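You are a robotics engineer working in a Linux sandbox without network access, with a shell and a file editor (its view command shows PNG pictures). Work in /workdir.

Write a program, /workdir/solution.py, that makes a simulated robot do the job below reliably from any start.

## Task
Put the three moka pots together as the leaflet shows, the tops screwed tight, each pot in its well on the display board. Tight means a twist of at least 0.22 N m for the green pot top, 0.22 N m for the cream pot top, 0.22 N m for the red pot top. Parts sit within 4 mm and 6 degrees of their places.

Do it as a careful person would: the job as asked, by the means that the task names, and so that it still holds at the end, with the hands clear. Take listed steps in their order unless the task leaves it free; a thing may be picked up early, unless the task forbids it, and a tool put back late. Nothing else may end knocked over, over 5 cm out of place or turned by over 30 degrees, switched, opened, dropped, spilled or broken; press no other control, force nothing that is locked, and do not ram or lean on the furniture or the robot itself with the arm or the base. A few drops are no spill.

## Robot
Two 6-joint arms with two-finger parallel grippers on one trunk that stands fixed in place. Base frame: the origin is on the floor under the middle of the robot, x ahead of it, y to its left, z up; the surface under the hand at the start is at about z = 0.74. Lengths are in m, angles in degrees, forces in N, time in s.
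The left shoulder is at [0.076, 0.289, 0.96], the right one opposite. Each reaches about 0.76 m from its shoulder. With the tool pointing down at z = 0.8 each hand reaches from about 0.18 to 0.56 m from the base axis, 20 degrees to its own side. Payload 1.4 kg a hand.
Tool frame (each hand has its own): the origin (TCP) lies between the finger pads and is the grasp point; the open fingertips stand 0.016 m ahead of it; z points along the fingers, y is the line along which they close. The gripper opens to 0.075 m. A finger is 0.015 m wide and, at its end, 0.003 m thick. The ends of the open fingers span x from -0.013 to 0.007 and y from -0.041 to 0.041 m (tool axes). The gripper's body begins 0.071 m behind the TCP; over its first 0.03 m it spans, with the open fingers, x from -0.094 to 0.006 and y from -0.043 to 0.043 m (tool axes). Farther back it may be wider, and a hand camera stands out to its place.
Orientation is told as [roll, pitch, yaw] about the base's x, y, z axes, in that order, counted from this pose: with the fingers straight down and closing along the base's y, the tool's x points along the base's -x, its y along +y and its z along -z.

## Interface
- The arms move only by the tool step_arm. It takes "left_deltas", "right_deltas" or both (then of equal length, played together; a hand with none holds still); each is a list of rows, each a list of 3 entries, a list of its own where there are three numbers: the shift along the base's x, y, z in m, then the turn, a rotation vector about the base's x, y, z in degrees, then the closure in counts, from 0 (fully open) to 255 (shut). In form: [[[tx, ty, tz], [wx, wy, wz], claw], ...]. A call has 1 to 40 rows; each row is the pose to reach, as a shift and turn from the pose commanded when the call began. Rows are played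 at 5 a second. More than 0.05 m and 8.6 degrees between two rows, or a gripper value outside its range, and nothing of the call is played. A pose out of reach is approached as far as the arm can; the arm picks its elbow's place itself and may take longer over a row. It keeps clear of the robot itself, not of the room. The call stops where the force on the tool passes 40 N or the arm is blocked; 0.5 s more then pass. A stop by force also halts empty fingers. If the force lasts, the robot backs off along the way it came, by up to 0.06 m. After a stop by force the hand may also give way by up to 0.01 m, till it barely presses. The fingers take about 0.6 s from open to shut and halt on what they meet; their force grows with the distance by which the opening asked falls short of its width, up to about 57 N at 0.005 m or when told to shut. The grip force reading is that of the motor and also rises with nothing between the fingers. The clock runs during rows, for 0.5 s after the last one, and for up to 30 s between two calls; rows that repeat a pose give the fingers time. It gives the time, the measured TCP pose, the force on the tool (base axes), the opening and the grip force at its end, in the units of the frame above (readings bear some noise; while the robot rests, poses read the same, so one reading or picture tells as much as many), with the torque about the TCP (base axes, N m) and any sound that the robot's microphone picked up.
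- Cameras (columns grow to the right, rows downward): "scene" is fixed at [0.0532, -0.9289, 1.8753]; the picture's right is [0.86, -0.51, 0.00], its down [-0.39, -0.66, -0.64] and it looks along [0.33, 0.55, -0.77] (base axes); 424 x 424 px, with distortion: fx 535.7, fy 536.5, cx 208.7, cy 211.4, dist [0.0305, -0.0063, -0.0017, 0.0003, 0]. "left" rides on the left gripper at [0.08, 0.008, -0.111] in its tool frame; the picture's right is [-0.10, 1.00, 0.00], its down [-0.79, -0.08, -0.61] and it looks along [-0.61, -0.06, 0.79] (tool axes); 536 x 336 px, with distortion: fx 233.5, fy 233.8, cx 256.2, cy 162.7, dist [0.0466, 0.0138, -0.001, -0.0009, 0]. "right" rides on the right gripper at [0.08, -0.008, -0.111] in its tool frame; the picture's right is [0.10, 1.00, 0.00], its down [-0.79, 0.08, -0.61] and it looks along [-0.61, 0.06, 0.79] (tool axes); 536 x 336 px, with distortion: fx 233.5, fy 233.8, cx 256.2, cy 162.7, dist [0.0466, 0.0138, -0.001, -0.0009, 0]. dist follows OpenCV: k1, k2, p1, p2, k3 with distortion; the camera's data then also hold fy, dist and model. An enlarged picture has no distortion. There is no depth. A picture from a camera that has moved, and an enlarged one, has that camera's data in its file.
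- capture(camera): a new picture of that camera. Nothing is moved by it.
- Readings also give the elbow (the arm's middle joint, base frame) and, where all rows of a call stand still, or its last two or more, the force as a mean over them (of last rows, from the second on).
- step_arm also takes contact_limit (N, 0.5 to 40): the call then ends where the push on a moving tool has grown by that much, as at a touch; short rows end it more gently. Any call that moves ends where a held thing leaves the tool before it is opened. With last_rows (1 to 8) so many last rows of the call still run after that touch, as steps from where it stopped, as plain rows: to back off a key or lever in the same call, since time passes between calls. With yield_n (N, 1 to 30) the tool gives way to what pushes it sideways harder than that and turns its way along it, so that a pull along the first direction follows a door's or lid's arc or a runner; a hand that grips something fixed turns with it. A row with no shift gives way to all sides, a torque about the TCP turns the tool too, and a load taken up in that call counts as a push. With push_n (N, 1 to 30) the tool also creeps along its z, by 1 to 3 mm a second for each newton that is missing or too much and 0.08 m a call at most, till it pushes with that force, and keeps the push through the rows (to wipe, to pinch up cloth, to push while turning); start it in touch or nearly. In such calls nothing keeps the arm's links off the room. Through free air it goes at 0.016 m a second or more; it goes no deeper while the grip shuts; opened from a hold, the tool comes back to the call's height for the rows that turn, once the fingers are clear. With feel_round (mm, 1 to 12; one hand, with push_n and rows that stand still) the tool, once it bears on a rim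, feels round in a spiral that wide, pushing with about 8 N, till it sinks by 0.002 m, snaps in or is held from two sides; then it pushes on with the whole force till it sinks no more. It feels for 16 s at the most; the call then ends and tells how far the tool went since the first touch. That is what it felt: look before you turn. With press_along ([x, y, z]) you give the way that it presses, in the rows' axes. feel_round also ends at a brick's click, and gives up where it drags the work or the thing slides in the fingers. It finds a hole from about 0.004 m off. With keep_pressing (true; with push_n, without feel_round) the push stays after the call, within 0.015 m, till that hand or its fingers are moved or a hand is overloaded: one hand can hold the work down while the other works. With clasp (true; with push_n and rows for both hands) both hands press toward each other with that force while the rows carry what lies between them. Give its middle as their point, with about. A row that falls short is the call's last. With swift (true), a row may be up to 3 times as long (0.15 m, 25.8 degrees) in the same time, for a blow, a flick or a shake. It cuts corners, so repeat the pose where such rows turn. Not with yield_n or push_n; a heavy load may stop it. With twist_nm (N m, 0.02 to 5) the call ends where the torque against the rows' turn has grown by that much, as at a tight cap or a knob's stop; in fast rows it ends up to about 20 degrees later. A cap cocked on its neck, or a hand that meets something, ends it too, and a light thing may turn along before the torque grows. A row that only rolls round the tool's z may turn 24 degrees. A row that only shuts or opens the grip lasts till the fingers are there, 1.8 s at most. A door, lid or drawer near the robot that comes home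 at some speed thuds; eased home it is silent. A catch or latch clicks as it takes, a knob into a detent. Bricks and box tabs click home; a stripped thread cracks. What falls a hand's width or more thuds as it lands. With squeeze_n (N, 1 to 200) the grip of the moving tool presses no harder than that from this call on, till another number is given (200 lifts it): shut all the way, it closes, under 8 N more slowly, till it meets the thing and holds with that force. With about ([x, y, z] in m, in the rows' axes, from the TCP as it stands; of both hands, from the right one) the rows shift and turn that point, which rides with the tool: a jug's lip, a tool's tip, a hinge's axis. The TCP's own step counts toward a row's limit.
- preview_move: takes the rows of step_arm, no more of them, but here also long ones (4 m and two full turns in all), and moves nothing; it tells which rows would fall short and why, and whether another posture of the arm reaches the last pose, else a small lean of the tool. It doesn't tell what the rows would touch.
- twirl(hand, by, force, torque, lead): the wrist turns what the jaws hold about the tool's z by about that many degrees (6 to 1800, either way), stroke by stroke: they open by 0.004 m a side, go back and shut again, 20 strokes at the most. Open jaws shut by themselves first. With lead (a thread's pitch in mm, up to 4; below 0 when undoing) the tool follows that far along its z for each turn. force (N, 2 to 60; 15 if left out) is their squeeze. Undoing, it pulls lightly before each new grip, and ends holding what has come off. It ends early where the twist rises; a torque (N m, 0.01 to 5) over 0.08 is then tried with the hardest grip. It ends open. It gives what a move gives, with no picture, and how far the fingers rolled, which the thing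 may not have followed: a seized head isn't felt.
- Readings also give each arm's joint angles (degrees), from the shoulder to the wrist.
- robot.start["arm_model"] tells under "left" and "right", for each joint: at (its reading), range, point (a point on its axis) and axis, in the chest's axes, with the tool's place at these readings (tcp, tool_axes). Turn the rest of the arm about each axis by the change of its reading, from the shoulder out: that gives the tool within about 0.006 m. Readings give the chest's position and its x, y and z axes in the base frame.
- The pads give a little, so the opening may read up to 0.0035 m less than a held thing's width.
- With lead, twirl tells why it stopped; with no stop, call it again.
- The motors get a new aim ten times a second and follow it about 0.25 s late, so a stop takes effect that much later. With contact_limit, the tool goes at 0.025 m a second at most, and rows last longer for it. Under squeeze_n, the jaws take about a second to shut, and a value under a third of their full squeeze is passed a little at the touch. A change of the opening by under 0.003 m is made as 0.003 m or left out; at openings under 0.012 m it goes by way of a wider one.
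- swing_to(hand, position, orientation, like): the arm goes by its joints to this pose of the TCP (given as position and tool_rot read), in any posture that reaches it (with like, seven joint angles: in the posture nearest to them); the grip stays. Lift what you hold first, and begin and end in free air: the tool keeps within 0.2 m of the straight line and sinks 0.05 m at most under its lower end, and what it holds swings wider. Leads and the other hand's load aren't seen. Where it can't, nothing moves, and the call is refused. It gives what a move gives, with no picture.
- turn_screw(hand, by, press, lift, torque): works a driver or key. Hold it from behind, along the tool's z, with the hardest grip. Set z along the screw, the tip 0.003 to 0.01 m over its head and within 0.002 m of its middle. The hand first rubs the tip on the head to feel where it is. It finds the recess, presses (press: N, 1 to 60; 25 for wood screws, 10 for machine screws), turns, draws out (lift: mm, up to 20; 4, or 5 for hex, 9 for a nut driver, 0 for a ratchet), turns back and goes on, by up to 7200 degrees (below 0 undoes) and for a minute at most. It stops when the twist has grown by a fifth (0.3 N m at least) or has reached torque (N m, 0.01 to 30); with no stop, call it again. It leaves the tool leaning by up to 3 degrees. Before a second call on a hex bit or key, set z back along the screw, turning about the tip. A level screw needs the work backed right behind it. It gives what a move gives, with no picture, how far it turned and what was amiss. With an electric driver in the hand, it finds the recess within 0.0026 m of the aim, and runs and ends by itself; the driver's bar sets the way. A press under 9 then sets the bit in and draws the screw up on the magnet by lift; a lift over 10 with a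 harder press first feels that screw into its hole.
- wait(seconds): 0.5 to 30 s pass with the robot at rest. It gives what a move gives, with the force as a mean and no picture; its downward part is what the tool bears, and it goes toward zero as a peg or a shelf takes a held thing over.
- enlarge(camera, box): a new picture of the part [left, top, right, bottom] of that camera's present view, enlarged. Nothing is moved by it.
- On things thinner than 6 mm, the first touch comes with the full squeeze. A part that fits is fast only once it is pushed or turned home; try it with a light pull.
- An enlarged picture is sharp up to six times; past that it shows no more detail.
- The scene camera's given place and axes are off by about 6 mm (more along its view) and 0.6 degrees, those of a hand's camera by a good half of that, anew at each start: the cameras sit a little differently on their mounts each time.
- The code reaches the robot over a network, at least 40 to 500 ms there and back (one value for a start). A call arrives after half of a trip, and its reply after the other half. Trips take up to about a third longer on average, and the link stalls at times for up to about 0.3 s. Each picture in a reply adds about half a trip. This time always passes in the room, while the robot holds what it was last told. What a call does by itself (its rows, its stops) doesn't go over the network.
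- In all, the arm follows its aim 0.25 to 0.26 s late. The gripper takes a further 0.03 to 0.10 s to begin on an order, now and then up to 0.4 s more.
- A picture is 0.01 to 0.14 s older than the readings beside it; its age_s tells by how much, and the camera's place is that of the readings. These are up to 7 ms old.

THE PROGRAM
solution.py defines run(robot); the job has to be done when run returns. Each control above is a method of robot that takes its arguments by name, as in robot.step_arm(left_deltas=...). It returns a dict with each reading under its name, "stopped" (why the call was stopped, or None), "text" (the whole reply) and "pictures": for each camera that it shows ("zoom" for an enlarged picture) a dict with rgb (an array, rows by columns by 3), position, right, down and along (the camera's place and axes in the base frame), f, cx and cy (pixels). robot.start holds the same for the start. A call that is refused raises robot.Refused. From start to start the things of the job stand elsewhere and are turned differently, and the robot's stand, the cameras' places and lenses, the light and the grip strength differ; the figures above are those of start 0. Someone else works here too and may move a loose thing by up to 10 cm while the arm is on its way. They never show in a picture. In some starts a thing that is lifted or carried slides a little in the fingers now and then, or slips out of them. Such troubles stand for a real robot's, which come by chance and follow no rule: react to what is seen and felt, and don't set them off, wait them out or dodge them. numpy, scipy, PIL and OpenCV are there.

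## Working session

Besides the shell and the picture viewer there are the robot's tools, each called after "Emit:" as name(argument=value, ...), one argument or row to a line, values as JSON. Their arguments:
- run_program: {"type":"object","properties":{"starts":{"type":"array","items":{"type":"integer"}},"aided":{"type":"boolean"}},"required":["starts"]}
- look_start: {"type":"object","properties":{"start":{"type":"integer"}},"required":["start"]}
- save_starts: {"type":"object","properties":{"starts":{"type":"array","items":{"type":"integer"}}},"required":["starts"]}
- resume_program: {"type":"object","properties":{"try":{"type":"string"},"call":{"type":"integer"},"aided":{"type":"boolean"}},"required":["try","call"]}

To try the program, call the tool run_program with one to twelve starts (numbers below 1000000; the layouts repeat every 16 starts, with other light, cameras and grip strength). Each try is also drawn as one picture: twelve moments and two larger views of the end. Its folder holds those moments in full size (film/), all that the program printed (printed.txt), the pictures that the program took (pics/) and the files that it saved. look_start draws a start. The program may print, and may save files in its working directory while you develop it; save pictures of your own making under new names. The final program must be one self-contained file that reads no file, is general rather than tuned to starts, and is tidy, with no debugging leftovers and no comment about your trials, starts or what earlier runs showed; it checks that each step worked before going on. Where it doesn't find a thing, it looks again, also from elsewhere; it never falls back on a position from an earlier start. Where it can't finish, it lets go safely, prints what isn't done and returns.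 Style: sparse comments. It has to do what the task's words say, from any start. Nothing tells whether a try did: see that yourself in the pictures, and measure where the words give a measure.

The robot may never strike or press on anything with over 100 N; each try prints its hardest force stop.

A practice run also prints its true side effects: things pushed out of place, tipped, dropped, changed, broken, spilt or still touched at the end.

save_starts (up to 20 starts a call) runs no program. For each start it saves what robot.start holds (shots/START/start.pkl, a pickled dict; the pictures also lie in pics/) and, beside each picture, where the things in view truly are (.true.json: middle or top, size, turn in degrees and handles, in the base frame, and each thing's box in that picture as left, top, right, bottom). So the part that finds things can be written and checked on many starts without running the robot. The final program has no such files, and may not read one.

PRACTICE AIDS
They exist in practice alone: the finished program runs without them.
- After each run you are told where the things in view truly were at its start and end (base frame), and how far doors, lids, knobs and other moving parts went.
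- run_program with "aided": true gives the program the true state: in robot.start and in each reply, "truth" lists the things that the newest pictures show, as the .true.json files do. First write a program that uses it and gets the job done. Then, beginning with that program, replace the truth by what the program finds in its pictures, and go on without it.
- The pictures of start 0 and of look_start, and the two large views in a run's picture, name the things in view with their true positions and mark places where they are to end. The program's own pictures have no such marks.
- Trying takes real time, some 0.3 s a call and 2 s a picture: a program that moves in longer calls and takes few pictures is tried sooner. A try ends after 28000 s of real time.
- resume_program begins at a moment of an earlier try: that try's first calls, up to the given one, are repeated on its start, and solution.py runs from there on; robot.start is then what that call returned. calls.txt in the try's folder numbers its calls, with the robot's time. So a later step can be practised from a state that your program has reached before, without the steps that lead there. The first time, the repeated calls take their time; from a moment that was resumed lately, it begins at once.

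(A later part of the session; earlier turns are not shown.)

```bash
cd /workdir; ls; wc -l src/*.py; cat build.sh; cat src/h_room.py
```

```text
build.sh
cal1.py
cal2.py
cal3.py
calls.py
dev.py
devlib.py
ed.py
embed.py
exp1.py
exp2.py
exp3.py
exp4.py
exp5.py
exp6.py
exp_collect.py
exp_hand.py
exp_survey.py
exp_zoom.py
ghost.py
hand1.py
hand2.py
kin0.py
lay.py
log.txt
meas0.py
meas1.py
meas2.py
meas3.py
mk.sh
mont.py
off.py
pics
pics.py
rec.pkl
rep.py
rt.py
runs
shots
solution.py
src
src_bak5
src_bak6
start0
stats.py
sumlog.py
t1.py
t10.py
t11.py
t12.py
t13.py
t14.py
t15.py
t16.py
t17.py
t18.py
t19.py
t2.py
t20.py
t21.py
t22.py
t23.py
t24.py
t25.py
t26.py
t27.py
t28.py
t29.py
t2b.py
t3.py
t30.py
t31.py
t32.py
t33.py
t34.py
t35.py
t36.py
t37.py
t38.py
t39.py
t4.py
t5.py
t6.py
t7.py
t8.py
t9.py
tmp
undefined.py
x_drop.py
x_flip.py
x_slip.py
xlib.py
   91 src/a_geom.py
  179 src/b_shapes.py
   38 src/b_shapes2.py
  136 src/c_view.py
  242 src/d_model.py
  111 src/e_camera.py
  128 src/f_arm.py
  224 src/g_find.py
  156 src/h_room.py
  250 src/i_plan.py
  364 src/j_job.py
 1919 total
#!/bin/bash
# build.sh [dev] [extra.py]
cd /workdir; (cat src/*.py; if [ "$1" = dev ]; then cat dev.py $2; fi) > solution.py; python -c "import solution" && wc -l solution.py


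AREA = np.array([(*xy, TABLE + z) for xy in GRID[25:-30:16, 30:-30:16].reshape(-1, 2) for z in (0, 0.07)])
RACK_FEET = {"funnel": (0, 0.006), "plate": (0.018,)}
ANY_FOOT = (0, 0.006, 0.012, 0.019)
CLOSE = (135, 15, 403, 183)
CLOSER = (201, 108, 335, 192)


class Room:
    """What is known of the robot's errors and of the things."""

    def __init__(self, robot):
        self.robot, self.estimate = robot, Filter()
        self.arms = [Arm(robot, self.estimate, name) for name in ("left", "right")]
        self.scene = Camera(self.estimate, robot, "scene")
        self.scene.put(View(robot.start["pictures"]["scene"]).given, spread(6, 6, 6, 0.5, 0.5, 0.5))
        self.board, self.leaflet = Frame(self.estimate, Board()), Frame(self.estimate, Leaflet())
        self.pots = [{kind: Frame(self.estimate, Round(kind, size)) for kind in KINDS} for size in range(3)]
        self.parts = [part for pot in self.pots for part in pot.values()]
        self.things, self.known = [self.leaflet, self.board, *self.parts], []
        self.feet = {part: RACK_FEET.get(part.shape.kind, (0,)) for part in self.parts}

    def nearest_arm(self, point):
        return min(self.arms, key=lambda arm: norm(point - arm.chain.base))

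    def hidden_by(self, arm, q):
        """The share of the table that the scene camera misses with the arm at these angles."""
        view = View(self.robot.start["pictures"]["scene"])
        view.cover([apply(inv(view.given), corners) for corners in arm.solids(q)])
        return 1 - sample(view.clear, view.project(apply(inv(view.given), AREA))).mean()

    def overview(self):
        view = self.scene.mosaic(AREA)
        view.cover([apply(inv(view.given), corners) for arm in self.arms for corners in arm.solids()])
        return Shot(view, self.scene)

    def placed(self):
        """All things that stand somewhere, the lost ones where they were seen last."""
        return [thing for thing in self.things if thing.local is not None and not thing.held]

    def lose(self, *things):
        self.known = [thing for thing in self.known if thing not in things]
        for thing in things:
            if isinstance(thing.parent, Frame):
                thing.put(thing.pose, np.zeros((6, 6)))

    def known_parts(self):
        return [part for part in self.parts if part in self.known]

    def masked(self, shots):
        return [shot.without(self.known_parts()) for shot in shots]

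    def adopt(self, shots, guesses, least):
        """Gives each thing the guessed place that the pictures bear out best, unless another has it."""
        scores = [judge(shots, thing.shape, T, self.known, 4 if thing is self.board else 2) for thing, T, _ in guesses]
        adopted = []
        for score, (thing, T, cov) in sorted(zip(scores, guesses), key=lambda s: -s[0]):
            if score > least and thing not in adopted and vacant(T[:2, 3], thing.shape, adopted):
                adopted.append(thing.put(T, cov))
        self.known += adopted

    def standing(self, shots, part):
        feet, others = self.feet[part], self.known_parts()
        cov = spread(10, 10, 3, 1, 1, 0) if len(feet) > 1 else spread(10, 10, 0.3, 0.05, 0.05, 0)
        return [(part, T, cov) for foot in feet for T in round_guesses(shots, part.shape, TABLE + foot, others)]

    def identify(self, shots, wanted):
        self.lose(*wanted)
        cov, rest = spread(10, 10, 0.3, 0.05, 0.05, 1.5), self.masked(shots)
        if self.leaflet in wanted:
            guesses = [leaflet_guess(some, self.leaflet.shape) for some in (shots[:1], shots)]
            self.adopt(shots, [(self.leaflet, T, cov) for T in guesses], -1)
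        if self.board in wanted:
            self.adopt(shots, [(self.board, T, cov) for T in board_guesses(shots, self.board.shape)], 0.25)
        self.adopt(rest, [guess for part in self.parts if part in wanted for guess in self.standing(rest, part)], 0.33)
        self.learn(shots)

    def calibrate(self, arm, shots):
        """Learns an arm's errors anew, beginning with the picture that lets all of them fit best."""
        arm.chain.forget()
        start, outcomes = self.estimate.state(), []
        for k in range(len(shots)):
            self.estimate.restore(*start)
            sights = [sight for shot in shots[k:] + shots[:k] for sight in self.learn([shot], handles=False).values()]
            outcomes.append((sum(s.quality * s.share for s in sights if s.credible), self.estimate.state()))
        self.estimate.restore(*max(outcomes, key=lambda outcome: outcome[0])[1])

    def retrieve(self, shots, part, seat, under):
        """Finds a lost part near its last place: in its seat, where it hides what is under it, standing or lying."""
        sight = self.learn(shots).get(self.board)
        if sight and sight.share > 0.5 and not sight.credible:
            self.lose(self.board)
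        if norm((part.at - seat)[:2]) < 0.05:
            bare = 0.4 if under is self.board else judge(shots, under.shape, under.pose, set(self.known) - {under}, 2)
            self.adopt(shots, [(part, above(T, part.shape.neck * norm(T[:2, 2])), spread(2, 2, 2.5, 4, 4, 0))
                               for T in tilted(pose(seat), part.mark)], max(bare, 0.3) + 0.07)
        rest, self.feet[part] = self.masked(shots), ANY_FOOT
        guesses = [guess for guess in self.standing(rest, part) if norm(guess[1][:2, 3] - part.at[:2]) < 0.2]
        if part not in self.known:
            self.adopt(rest, guesses, 0.5)
        if part not in self.known:
            guesses += [(part, T, spread(4, 4, 3, 6, 6, 6)) for T in lying_guesses(rest, part.shape, part.at)]
            self.adopt(rest, guesses, 0.35)
        self.learn(shots)

    def learn(self, shots, doubted=(), handles=True):
        sights, things = {}, [thing for thing in self.known if thing is not self.leaflet]
        for shot in shots:
            for thing, sight in shot.observe(things, doubted).items():
                if sight.credible or thing not in sights:
                    sights[thing] = sight
        for thing, sight in sights.items():
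            if handles and sight.credible and thing.shape.kind == "top":
                turn, contrast = handle_turn(shots, thing)
                if contrast > 0.25:
                    thing.local = thing.local @ pose(R=rot_z(turn))
        return sights

    def look(self, arm, at, box=None):
        """Learns from a new picture, which has to show these things; gives the poorest quality of their fits."""
        shot = Shot(arm.picture(box), arm.camera)
        sights = self.learn([shot], [thing for thing in at if not thing.held], box is None)

        def amiss(thing):
            return thing in sights and sights[thing].share > 0.25 and not sights[thing].credible

        for thing in filter(amiss, at):
            self.estimate.loosen(thing, spread(5, 5, 0, 0, 0, 1) if thing is self.board else spread(5, 5, 4, 6, 6, 6))
            arm.chain.drift(0.1)
            sights = self.learn([shot], [thing], box is None)
            if amiss(thing):
                self.lose(thing)
                raise Trouble(f"the {thing.shape.name} is not where it was")
        return min(sights[thing].quality * sights[thing].credible if thing in sights else 0.0 for thing in at)

    @staticmethod
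    def shows_holes(arm, plate):
        return holes(Shot(arm.camera.picture(CLOSER), arm.camera), plate) > 0.25

    def load(self, arm):
        return next((apply(part.local, part.shape.hull) for part in self.parts if part.parent is arm.chain), None)

    def clearance(self, poses, gap, load=None, ignore=()):
        """For each pose of a hand, the least distance from it and its load to anything else."""
        centres, radii = Gripper(gap).balls()
        if load is not None:
            centres, radii = np.vstack([centres, load]), np.vstack([radii, np.zeros((len(load), 1))])
        pts = np.array([apply(T, centres) for T in poses])
        x, y, z = np.moveaxis(pts - self.robot.start["chest position"], 2, 0)
        shelf = np.max([x - 0.15, np.abs(y) - 0.44, z + 0.07], 0)
        shoulders = np.maximum(np.hypot(x - Chain.foot[0], np.abs(y) - Chain.foot[1]) - 0.05, z - 0.07)
        distances = [shelf, shoulders, pts[..., 2] - TABLE + 0.1 * (radii[:, 0] == 0)]
        distances += [thing.shape.distance(apply(inv(thing.pose), pts))
                      for thing in self.placed() if thing not in ignore]
        return (np.min(distances, 0) - radii[:, 0]).min(1)
```

```bash
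cd /workdir; cat src/g_find.py; cat t26.py t27.py
```

```text
# ---------------------------------------------------------------- finding things

TABLE = 0.74
CELL = 0.0012
GRID = np.stack(np.meshgrid(np.arange(0.13, 0.86, CELL), np.arange(-0.76, 0.76, CELL), indexing="ij"), -1)


def from_above(view, camera_pose, z):
    """The picture's edges, and where it shows anything, laid on a level plane."""
    coarse = GRID[::8, ::8]
    seen = apply(inv(camera_pose), np.dstack([coarse, np.full(coarse.shape[:2], z)]))
    uv = np.where(seen[..., 2:] > 0.02, view.project(seen), -1e4).astype(np.float32)
    uv = cv2.warpAffine(uv, 8 * np.eye(2, 3), GRID.shape[1::-1], borderValue=(-1e4, -1e4))
    clear = cv2.erode(cv2.remap(view.clear, uv, None, cv2.INTER_NEAREST), None)
    return edge_field(cv2.remap(view.smooth, uv, None, cv2.INTER_LINEAR)) * clear[..., None], clear


def gather(plane, pts, weights):
    """The weighted mean of a plane's values at these points, with their origin at each of its cells."""
    cells = np.round(pts[:, :2] / CELL).astype(int)
    half = np.abs(cells).max(0) + 3
    kernel = np.zeros(2 * half + 1, np.float32)
    np.add.at(kernel, tuple((cells + half).T), weights / len(pts))
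    return cv2.filter2D(plane, -1, cv2.GaussianBlur(kernel, (0, 0), 0.7), borderType=cv2.BORDER_CONSTANT)


def match(field, pts, tangents):
    """How well level edges fit at each cell of the plane."""
    angle = 2 * np.arctan2(-tangents[:, 1], tangents[:, 0])
    return gather(field[..., 0], pts, np.cos(angle)) + gather(field[..., 1], pts, np.sin(angle))


def vacant(xy, shape, others):
    """Whether a shape has room at these places."""
    return np.all([np.linalg.norm(xy - o.at[:2], axis=-1) > 0.8 * (shape.radius + o.shape.radius) for o in others], 0)


def best_of(scored, count):
    return [item for _, item in sorted(scored, key=lambda pair: -pair[0])[:count]]


def peaks(score, count, least):
    cells = np.argwhere((score == cv2.dilate(score, np.ones((21, 21)))) & (score > least))
    return best_of([(score[i, j], GRID[i, j]) for i, j in cells], count)


class Shot:
    """A picture, and where its camera was as far as is known by now."""

    def __init__(self, view, camera):
        self.view, self.camera = view, camera
        self.angles = None if camera.parent is None else camera.parent.angles

    @property
    def pose(self):
        return self.camera.local if self.angles is None else self.camera.parent.truly(self.angles) @ self.camera.local

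    def observe(self, things, doubted=()):
        chain = self.camera.parent
        if chain is None:
            return self.camera.observe(self.view, things, doubted)
        present = chain.angles
        chain.set(self.angles)
        sights = self.camera.observe(self.view, things, doubted)
        chain.set(present)
        return sights

    def without(self, parts):
        """The same picture with these parts masked."""
        shot = copy.copy(self)
        shot.view = copy.copy(self.view)
        skins = [apply(inv(self.pose) @ part.pose, part.shape.skin) for part in parts]
        shot.view.cover([skin for skin in skins if skin[:, 2].min() > 0.02])
        return shot

    def colours(self, pts):
        """The picture's colours at points of the room, and whether they are in view."""
        seen = apply(inv(self.pose), pts)
        uv = self.view.project(seen)
        return sample(self.view.smooth, uv), (sample(self.view.clear, uv) > 0.99) & (seen[..., 2] > 0.02)


def right_colour(shot, shape, T):
    eye = apply(inv(T), shot.pose[:3, 3])
    for pts, wanted in shape.patches:
        colours, seen = shot.colours(apply(T, pts))
        seen &= ~shape.hides(pts, eye)
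        if seen.sum() > 5:
            r, g, b = colours[seen].T + 5
            low, middle, high = np.percentile(g / np.maximum(r, b), (12, 50, 88))
            dark = np.percentile(r, 20) < 135
            tests = {"green": high > (1 if dark else 1.08), "red": low < 0.55,
                     "plain": 0.55 < middle < 1.08, "black": dark}
            if not tests[wanted]:
                return False
    return True


def judge(shots, shape, T, others, slack):
    """How well all the pictures bear out that the shape stands at T, give or take some mm."""
    total, weight = 0.0, 0.3
    cov = spread(slack, slack, slack / 2, *[2 * leaning(T, 12)] * 3)
    for shot in shots:
        back = inv(shot.pose)
        M = twice(back[:3, :3])
        mark = apply(back @ T, shape.mark)
        blockers = [(o.shape, back @ o.pose) for o in others
                    if in_line(shape, mark, o.shape, apply(back @ o.pose, o.mark))]
        result = fit(shot.view, shape, back @ T, M @ cov @ M.T, blockers)
        if result is not None:
            share = result.share * min(1.0, 0.001 * shot.view.focal[0] / norm(mark))
            total += share * result.quality * (1 if right_colour(shot, shape, T) else 0.4)
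            weight += share
    return total / weight


def round_guesses(shots, shape, foot, others):
    rim = shape.mark[2]
    pts, tangents, weights = joined([(*circle(r, z, 150), 1) for r, z, _ in shape.rings if abs(z - rim) < 0.002])
    total, weight = 0, 0.5
    for shot in shots:
        field, clear = from_above(shot.view, shot.pose, foot + rim)
        score = match(field, pts, tangents)
        total = total + 0.3 * score + 0.7 * cv2.dilate(score, None)
        weight = weight + gather(clear, pts, weights)
    return [pose((*xy, foot)) for xy in peaks(vacant(GRID, shape, others) * total / weight, 4, 0.12)]


def evidence(views, shape, T, moves, blur):
    """How well the pictures together show the shape at T after each of these motions about its middle."""
    pivot, total, share = apply(T, shape.mark / 2), np.zeros(len(moves)), 3
    nudged = [shifted(T, nudge, pivot) for nudge in 1e-4 * np.eye(6)]
    for view, back in views:
        pts, tangents, weights = shape.outline(inv(back @ T)[:3, 3], 0.005)
        uv, normals = view.trace(apply(back @ T, pts), tangents @ (back @ T)[:3, :3].T)
        slopes = (view.project([apply(back @ P, pts) for P in nudged]) - uv) / 1e-4
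        uv = uv + np.tensordot(moves, slopes, 1)
        weights = sample(view.clear, uv) * balanced(normals, weights)
        total, share = total + (view.support(uv, normals, blur) * weights).sum(1), share + weights.sum(1)
    return total / share


def polished(views, shape, T):
    """The pose near T that all the pictures bear out best, with its score."""
    moves = np.random.default_rng(0).normal(size=(7, 200, 6)) @ np.sqrt(spread(4, 4, 4, 10, 10, 10))
    for some, size in zip(moves, 0.7 ** np.arange(7)):
        scores = evidence(views, shape, T, size * some, 0.7 + 1.5 * size)
        T = shifted(T, size * some[scores.argsort()[-4:]].mean(0), apply(T, shape.mark / 2))
        T = above(T, max(0, TABLE - 0.002 - apply(T, shape.skin)[:, 2].min()))
    return scores.max(), T


def lying_guesses(shots, shape, near):
    """Likely poses of a part that leans or lies on its side near a place."""
    views, guesses = [(shot.view, inv(shot.pose)) for shot in shots], []
    moves = lattice(*[0.003 * np.arange(-8, 9)] * 2, (0, 0.008, Board.height), 0, 0, 0)
    postures = DEG * lattice(range(0, 360, 15), np.arange(20, max([0.7, *shape.leans]) / DEG + 10, 20))
    for tile in lattice(*[0.05 * np.arange(-3, 4)] * 2, 0) + (*near[:2], TABLE):
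        some = [(view, back) for view, back in views
                if sample(view.clear, view.project(apply(back, tile + moves[:, :3]))).any()]
        for yaw, lean in postures:
            T = pose(tile, rot_z(yaw)) @ shape.rest(lean)
            scores = evidence(some, shape, T, moves, 1.5)
            guesses.append((scores.max(), pose(moves[scores.argmax(), :3]) @ T))
    return best_of([polished(views, shape, T) for T in best_of(guesses, 200)], 20)


def board_guesses(shots, board):
    planes = [from_above(shot.view, shot.pose, TABLE + board.height) for shot in shots]
    field = cv2.GaussianBlur(sum(p[0] for p in planes) / (sum(p[1] for p in planes) + 0.3)[..., None], (0, 0), 1)
    pts, tangents, _ = board.outline(None, 0.004)
    turns = np.array([rot_z(a) for a in np.arange(0, 360, 0.5) * DEG])
    tx, ty = np.moveaxis(tangents @ turns.transpose(0, 2, 1), 2, 0)[:2]
    guesses = []
    for well, radius in zip(board.wells, board.well_radii):
        for xy in peaks(match(field, *circle(radius, 0, 150)), 8, 0.05):
            cells = (((pts - well) @ turns.transpose(0, 2, 1))[..., :2] + xy - GRID[0, 0]) / CELL
            f = sample(field, cells[..., ::-1])
            score = (f[..., 0] * (tx * tx - ty * ty) - 2 * f[..., 1] * tx * ty).mean(1)
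            guesses.append((score.max(), pose((*xy, TABLE), turns[score.argmax()]) @ pose(-well)))
    return best_of(guesses, 4)


def leaflet_guess(shots, leaflet):
    inner, outer = (np.vstack([segment(a, b, 10)[0] for a, b in zip(c, c[1:] + c[:1])])
                    for c in (leaflet.corners(-0.016), leaflet.corners(0.016)))
    best, steps = np.array([0.65, 0, 0]), np.array([0.015, 0.025, 3 * DEG])
    for count, band in ((12, 1), (4, 0.6), (4, 0.25)):
        grid = best + steps * lattice(*[np.arange(-count, count + 1)] * 3)
        turns = Rotation.from_rotvec(-grid[:, 2:] * UP).as_matrix()
        places = np.column_stack([grid[:, :2], np.full(len(grid), TABLE)])[:, None]
        score = 0
        for shot in shots:
            (a, seen_a), (b, seen_b) = (shot.colours((inner + outer + s * band * (outer - inner)) / 2 @ turns + places)
                                        for s in (-1, 1))
            score = score + (np.clip((a - b).min(2), -60, 60) * (seen_a & seen_b)).sum(1)
        best, steps = grid[score.argmax()], steps / 3
    return pose((*best[:2], TABLE), rot_z(best[2]))


def handle_turn(shots, top):
    """The turn about its axis that lays a top's handle on a dark bar in the pictures, and the bar's contrast."""
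    angles = np.arange(-180, 180) * DEG
    pts, tangents = (a @ Rotation.from_rotvec(-angles[:, None] * UP).as_matrix() for a in top.shape.handle)
    score = 0
    for shot in shots:
        eye = apply(inv(top.pose), shot.pose[:3, 3])
        across = np.cross(tangents, pts - eye)
        across /= np.linalg.norm(across, axis=2, keepdims=True)
        colours, seen = shot.colours(apply(top.pose, [pts + d * across for d in (-0.008, 0.008, -0.0035, 0.0035)]))
        tone = np.log(colours.max(3) + 30)
        seen = seen.all(0) & ~top.shape.hides(pts.reshape(-1, 3), eye).reshape(pts.shape[:2])
        score = score + (np.clip(tone[:2].min(0) - tone[2:].mean(0), -0.3, 0.8) * seen).mean(1)
    score = ndimage.gaussian_filter1d(score, 1.5, mode="wrap")
    return angles[score.argmax()], score.max()


def holes(shot, plate):
    """The contrast of small dark spots in a plate's middle; its underside has none."""
    face = lattice(*[np.linspace(-0.007, 0.007, 100)] * 2, plate.shape.height).reshape(100, 100, 3)
    tone = ndimage.gaussian_filter(shot.colours(apply(plate.pose, face))[0].mean(2), 1.5)
    return np.percentile(ndimage.black_tophat(np.log(tone + 10), 15), 98)
# saves the state at each retrieve of a dev run with drops: tmp/ret_RUN_p.pkl (+ truth)
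import sys;sys.path.insert(0,'/workdir')
from rep import *
import off
exec(open('/workdir/dev.py').read(),off.__dict__)
if os.environ.get('X'): exec(open('/workdir/'+os.environ['X']).read(),off.__dict__)
d=sys.argv[1];R=Replay(d,1000)
R.swing_to=lambda **k:R.last
ret=Room.retrieve
def Rt(room,shots,part,seat,under):
    for s in shots: s.view.fields.clear()
    holders=[room,room.scene,*room.arms,*[a.camera for a in room.arms]];old=[h.robot for h in holders]
    for h in holders: h.robot=Fake(R.start)
    pickle.dump((room,shots,part,seat,under,off._S.truth.get(part.shape.name)),open(f'/workdir/tmp/ret_{d}_{R.p}.pkl','wb'))
    for h,o in zip(holders,old): h.robot=o
    ret(room,shots,part,seat,under);print(d,R.p,off._cmp(part),flush=True)
Room.retrieve=Rt
os.chdir('/tmp')
try: off.run(R)
except End: pass
from rt import *
J=off.judge;sc=[];P=off.polished;ps=[]
def j(shots,shape,T,*a):
    s=J(shots,shape,T,*a);sc.append((s,T));return s
def p(*a):
    r=P(*a);ps.append(r);return r
off.judge=j;off.polished=p
for n in (sys.argv[1:] if sys.argv[1] not in '01' else NAMES[int(sys.argv[1])::2]):
    room,shots,part,seat,under,tr=case(n);sc.clear();ps.clear();t0=time.time();room.retrieve(shots,part,seat,under)
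    mid=part.shape.height/2*UP;c=apply(pickle.load(open(f'tmp/true_{n}.pkl','rb')),mid) if os.path.exists(f'tmp/true_{n}.pkl') else tr['centre']
    d=lambda T:norm(apply(T,mid)-c)*1e3
    gb=lambda L:(max([s for s,T in L if d(T)<22],default=0),max([s for s,T in L if d(T)>30],default=0))
    print(n,part.shape.kind,part in room.known,'d %.0f tilt %.0f/%.0f good %.2f bad %.2f polished %.2f %.2f %.0fs'%(d(part.pose),math.acos(part.pose[2,2])/DEG,tr['tilt'],*gb(sc),*gb(ps),time.time()-t0),[i for i,(s,T) in enumerate(ps) if d(T)<5][:4],'WRONG'*int(d(part.pose)>22),flush=True)
```

```bash
cd /workdir; cat src/i_plan.py
```

```text
# ---------------------------------------------------------------- planning

class Handling:
    """How a part is held, and how it sits on the thing under it; the table is in mm."""

    def __init__(self, room, part):
        shape, pot = part.shape, room.pots[part.shape.size]
        n, h = 1000 * shape.neck, 1000 * shape.height
        under = {"funnel": "boiler", "plate": "funnel", "top": "boiler", "lid": "top"}.get(shape.kind)
        # fingertips' depth, gap on the part and off it, how deep it sits, and how far above that it enters,
        # is let go, counts as stuck
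        *lengths, self.squeeze, self.max_tilt = {
            "boiler": (9, 2 * n, 2 * n + 20, 6, 6, -1, 2.2, 25, 70),
            "funnel": (5, 2 * n - 2, 2 * n + 18, h - 1.2, h, 6.5, 13, 22, 60),
            "plate": (5.5, 2 * n - 1.8, 2 * n + 18, 2.8, 3, 1, 5, 7, 40),
            "top": (18, 2.3 * n - 18, 2.3 * n - 33, 4, 10, -1, 2.2, 200, 40),
            "lid": (13, 16, 40, 5, 5, -0.5, 2.4, 20, 50),
        }[shape.kind]
        self.depth, self.width, self.free, sunk, self.entry, self.short, self.stuck = np.array(lengths) / 1000
        self.part, self.pot, self.board, self.inside = part, pot, room.board, shape.kind == "top"
        self.free = min(self.free, Gripper.opening)
        self.base = pot[under] if under else room.board
        self.offset = (self.base.shape.height - sunk) * UP + (0 if under else Board.wells[shape.size])
        self.thread = 0.006 * self.inside
        self.press, self.mounted, self.failures = 0.0, False, 0

    def done(self):
        return self.mounted and self.part.parent is self.base

    def stack(self):
        """The board and the parts of this pot that are in their seats."""
        return [self.board] + [part for part in self.pot.values() if isinstance(part.parent, Frame)]

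    def seat(self):
        return apply(self.base.pose, self.offset)

    def at_seat(self):
        return norm((self.part.at - self.seat())[:2]) < self.part.shape.radius

    def touched(self):
        """The part and what it stands on or in."""
        on_board = self.part.at[2] > TABLE + 0.014 and not leaning(self.part.pose, 12)
        return [self.part, *(self.stack() if self.at_seat() else [self.board] if on_board else [])]

    def grasp(self, yaw, tilt):
        """The hand's pose on the part; a top is held from inside, by its rim."""
        height = self.part.shape.height - (0 if self.inside else self.depth)
        if self.at_seat():
            height = max(height, self.base.at[2] + self.base.shape.height + 0.001 - self.part.at[2])
        anchor = np.array([0.007, 0, self.depth - Gripper.tip] if self.inside else [0, 0, -Gripper.tip])
        anchor += (-0.0085 * math.sin(tilt), 0, 0.01 * max(0.0, 0.7 - math.cos(tilt)))
        R = righting(self.part.pose).T @ rot_z(yaw) @ rot_y(-tilt)
        return pose(apply(self.part.pose, height * UP), R) @ pose(-anchor)

    def rise(self):
        """How far the part stands above the fingertips that hold it."""
        return self.depth + self.part.shape.radius * norm(self.part.pose[:2, 2])

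    def misfit(self, screwed=False):
        """How far the part's rim is from its place, and the height along the thread that this is counted from."""
        off = apply(inv(self.base.pose) @ self.part.pose, self.part.mark) - self.part.mark - self.offset
        height = -self.thread if screwed else float(np.clip(off[2], -self.thread, 0))
        return off - height * UP, height

    def sits(self, screwed=False):
        off, level = self.misfit(screwed)[0], self.part.pose[:3, 2] @ self.base.pose[:3, 2]
        return not self.part.held and norm(off[:2]) < 0.0032 and abs(off[2]) < 0.0025 and level > math.cos(4.5 * DEG)

    def settle(self, screwed=False):
        """From now on the part rides on its base."""
        off, height = self.misfit(screwed)
        turn = rot_z(yaw_of(inv(self.base.pose) @ self.part.pose))
        self.part.put(pose(self.offset + (*off[:2], height), turn), spread(0.6, 0.6, 0.3, 0.5, 0.5, 0), self.base)

    def cocked(self):
        return self.part.shape.kind == "funnel" and not self.part.held and norm(self.misfit()[0][:2]) < 0.008

    def askew(self):
        return wrap(yaw_of(self.part.pose) - yaw_of(self.board.pose))

    def holds(self, gap):
        return -0.004 < gap - self.width < (0.006 if self.inside else 0.002)

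    def hand(self, in_hand, spot, yaw):
        """The hand's pose that brings the part it holds to a spot, or to its seat if that is None."""
        point, lean = spot or (self.seat(), 0)
        R = rot_z(-yaw_of(righting(in_hand))) @ righting(in_hand)
        return pose(point, rot_z(yaw)) @ self.part.shape.rest(lean) @ pose(-R @ in_hand[:3, 3], R)


def stations(T, entry):
    """The two poses on the way down to T from which the hand looks."""
    near = above(T, entry + 0.012)
    return near @ pose(0.05 * UP), near


Plan = namedtuple("Plan", "cost arm yaw tilt")
MARGIN = DEG * np.array([5, 5, 9, 3, 20, 6])
ROLLS = DEG * np.arange(-110, 111, 10)
ASIDE = ((0.1, 0.03), (0.12, 0.08), (0.07, 0))


class Planner:
    def __init__(self, room):
        self.room = room
        self.rack, self.table = [], None

    def note_table(self):
        """The table is known to reach as far as things stand on it; the rack is where the plates begin."""
        room = self.room
        self.rack = [pot["plate"].at[:2] + (0.03, 0) for pot in room.pots if pot["plate"] in room.known]
        feet = [apply(thing.pose, thing.shape.foot)[:, :2] for thing in room.known]
        self.table = cv2.convexHull(np.vstack(feet).astype(np.float32))

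    def stance(self, arm, point, hand_at, entry, gap, load, ignore, reserve=1.0, rolls=ROLLS):
        """The cost and the yaw of the best way to come down on a point."""
        options = [(math.inf, 0.0)]
        for yaw in arm.chain.heading(point) + rolls:
            poses = [hand_at(yaw), *stations(hand_at(yaw), entry)]
            angles = (arm.chain.angles_for(T, reserve * MARGIN) for T in poses if abs(T[2, 1]) < 0.1 / reserve)
            angles = list(itertools.takewhile(lambda q: q is not None, angles))
            clear = self.room.clearance(poses, gap, load, ignore).min() if len(angles) == len(poses) else 0
            if clear > 0.004 * reserve:
                elbow, lean, roll = np.min(angles, 0)[2] / DEG, *np.abs(angles[0][4:]) / DEG
                cost = 0.1 * roll + 0.3 * lean + 0.5 * max(0, -30 - elbow) + 3000 * max(0, 0.015 - clear)
                options.append((cost, yaw))
        return min(options)

    def put_stance(self, arm, how, in_hand, spot, reserve=1.0):
        """A part that is laid on its side is turned across the arm, whose wrist can then lean either way."""
        point, lean = spot or (how.seat(), 0)
        entry, ignore = (0, []) if spot else (how.entry, how.stack())
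        return self.stance(arm, point, functools.partial(how.hand, in_hand, spot), entry, max(how.width, how.free),
                           apply(in_hand, how.part.shape.hull), [how.part, *ignore], reserve,
                           ROLLS[np.abs(np.sign(lean) * np.cos(ROLLS) + 0.3) < 0.35])

    def spots(self, how, arm):
        """Free places on the table, each with a lean for the part; first those that suit the seat's arm too."""
        shape = how.part.shape
        pts = np.array([(x, y, TABLE) for x in np.arange(0.23, 0.6, 0.015) for y in np.arange(-0.55, 0.55, 0.015)])
        inside = np.array([cv2.pointPolygonTest(self.table, p[:2], True) for p in pts])
        free = [thing.shape.distance(apply(inv(thing.pose), pts))
                for thing in self.room.placed() if thing is not how.part]
        free += [np.linalg.norm(pts[:, :2] - xy, axis=1) - 0.09 for xy in self.rack]
        free = np.min(free, 0) - shape.radius
        elsewhere = np.linalg.norm((pts - how.part.at)[:, :2], axis=1) > 0.08
        usable = np.flatnonzero((free > 0.015) & (inside > shape.radius - 0.01) & elsewhere)
        awkward = [np.abs(np.linalg.norm((pts - a.chain.base)[:, :2], axis=1) - 0.3) + 2 * np.maximum(0.07 - free, 0)
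                   for a in (arm, self.room.nearest_arm(how.seat()))]
        points = [pts[i] for cost in (np.max(awkward, 0), awkward[0]) for i in usable[cost[usable].argsort()][:42:7]]
        leans = [0, shape.leans[0], -shape.leans[0]] if shape.leans and leaning(how.part.pose, 45) else [0]
        return [(point, lean) for lean in leans for point in points]

    def grasps(self, how, reserve):
        part, gap = how.part, max(how.width, how.free)
        tilts = range(-30 if leaning(part.pose, 12) or reserve < 1 else 0, how.max_tilt + 1, 5)
        if leaning(part.pose, 30) and not how.inside:
            tilts = range(-120, 141, 5)
        for tilt, arm in itertools.product(sorted(tilts, key=abs), self.room.arms):
            grasp = functools.partial(how.grasp, tilt=tilt * DEG)
            cost, yaw = self.stance(arm, part.at, grasp, how.rise(), gap, None, how.touched(), reserve)
            if cost < math.inf:
                yield Plan(abs(tilt) + cost, arm, yaw, tilt * DEG)

    def taking(self, how):
        """The best grasp that brings a part to its seat or, failing that, to a place for a second grasp."""
        best = Plan(math.inf, None, None, None)
        straight, spots = inv(how.grasp(0, 0)) @ how.part.pose, []
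        if any(self.put_stance(arm, how, straight, None)[0] < math.inf for arm in self.room.arms):
            spots = self.spots(how, self.room.nearest_arm(how.part.at))
        for reserve in (1, 0.3):
            grasps = list(self.grasps(how, reserve))
            for spot in [None, *spots]:
                for plan in grasps:
                    if plan.cost < best.cost:
                        in_hand = inv(how.grasp(plan.yaw, plan.tilt)) @ how.part.pose
                        cost = plan.cost + self.put_stance(plan.arm, how, in_hand, spot)[0]
                        best = plan._replace(cost=cost) if cost < best.cost else best
                if best.arm:
                    return best
        self.room.lose(how.part)
        raise Trouble(f"no way was found to take the {how.part.shape.name}")

    def putting(self, arm, how, spots):
        """The first of the spots (None is the seat) where the held part can be put, with the yaw for it."""
        for spot in spots:
            cost, yaw = self.put_stance(arm, how, how.part.local, spot, 0.6)
            if cost < math.inf:
                return spot, yaw
        raise Trouble(f"no way was found to put the {how.part.shape.name} down")

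    def beside(self, arm, T, point):
        """A pose over a free part of the table from which a point under T is seen, past any held part."""
        load, others = self.room.load(arm), [part for part in self.room.known_parts() if not part.held]
        options = []
        for (rank, (side, back)), sign, turn in itertools.product(enumerate(ASIDE), (-1, 1), range(-45, 46, 15)):
            P = shifted(T, (0, 0, 0, 0, 0, turn * DEG), point) @ pose((0, sign * side, back))
            free = min([0.09] + [norm(P[:2, 3] - part.at[:2]) for part in others])
            inside = min(0.08, cv2.pointPolygonTest(self.table, P[:2, 3], True))
            effort = 0.025 * rank + 0.0002 * abs(turn) + 0.1 * norm(P[:3, 3] - arm.pose[:3, 3])
            options.append((free + inside - effort, P))
        return next((P for P in best_of(options, len(options)) if self.room.clearance([P], arm.gap, load)[0] > 0.025
                     and arm.chain.angles_for(P, MARGIN) is not None), T)

    def turning(self, how):
        """The arm for turning a top on its boiler, with the yaw that a stroke begins at and its length."""
        options = []
        for arm in self.room.arms:
            yaws = arm.chain.heading(how.part.at) + DEG * np.arange(100, -101, -10)
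            poses = [[T, stations(T, how.depth)[1]] for T in (how.grasp(yaw, 0) for yaw in yaws)]
            fine = [all(arm.chain.angles_for(T, MARGIN) is not None for T in pair)
                    and self.room.clearance(pair, how.width, None, [how.part]).min() > 0.008 for pair in poses]
            for (run,) in ndimage.find_objects(ndimage.label(fine)[0]):
                span = yaws[run][0] - yaws[run][-1]
                options.append((span / norm(how.part.at - arm.chain.base), arm, yaws[run][0], span))
        if not options or max(option[3] for option in options) < 60 * DEG:
            raise Trouble(f"no way was found to turn the {how.part.shape.name}")
        return max(options, key=lambda option: option[0])[1:]

    @staticmethod
    def raised(chain, q, z):
        """The angles with the hand lifted to z, and drawn in as far as that needs."""
        T = chain.truly(q)
        if z < T[2, 3] + 0.003:
            return q
        inward = unit((chain.base - T[:3, 3]) * (1, 1, 0))
        tries = (chain.angles_for(pose(d * inward) @ above(T, z - T[2, 3]), MARGIN / 2)
                 for d in np.arange(0, 0.2, 0.01))
        return next((angles for angles in tries if angles is not None), q)

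    def route(self, arm, end):
        """The lowest way to these angles that keeps the hand and its load clear of everything."""
        chain, start = arm.chain, arm.chain.solve(arm.command)
        load = self.room.load(arm)
        ends = np.array([chain.truly(q)[:3, 3] for q in (start, end)])
        best = (-math.inf, None)
        for z in np.arange(ends[:, 2].min(), 1.06, 0.02):
            stops = [start, self.raised(chain, start, z), self.raised(chain, end, z), end]
            poses = np.array([chain.truly(q) for a, b in zip(stops, stops[1:])
                              for q in np.linspace(a, b, 2 + int(np.abs(b - a).max() / DEG / 2))])
            allowance = np.maximum(0.03 - np.linalg.norm(poses[:, None, :3, 3] - ends, axis=2).min(1), 0)
            clear = (self.room.clearance(poses, arm.gap, load) + allowance).min()
            best = max(best, (clear - 0.02 * (z - 0.9), stops[1:]), key=lambda option: option[0])
            if clear > 0.022:
                break
        if best[0] < 0.006:
            raise Trouble(f"no free way was found for the {arm.name} arm")
        return best[1]
```

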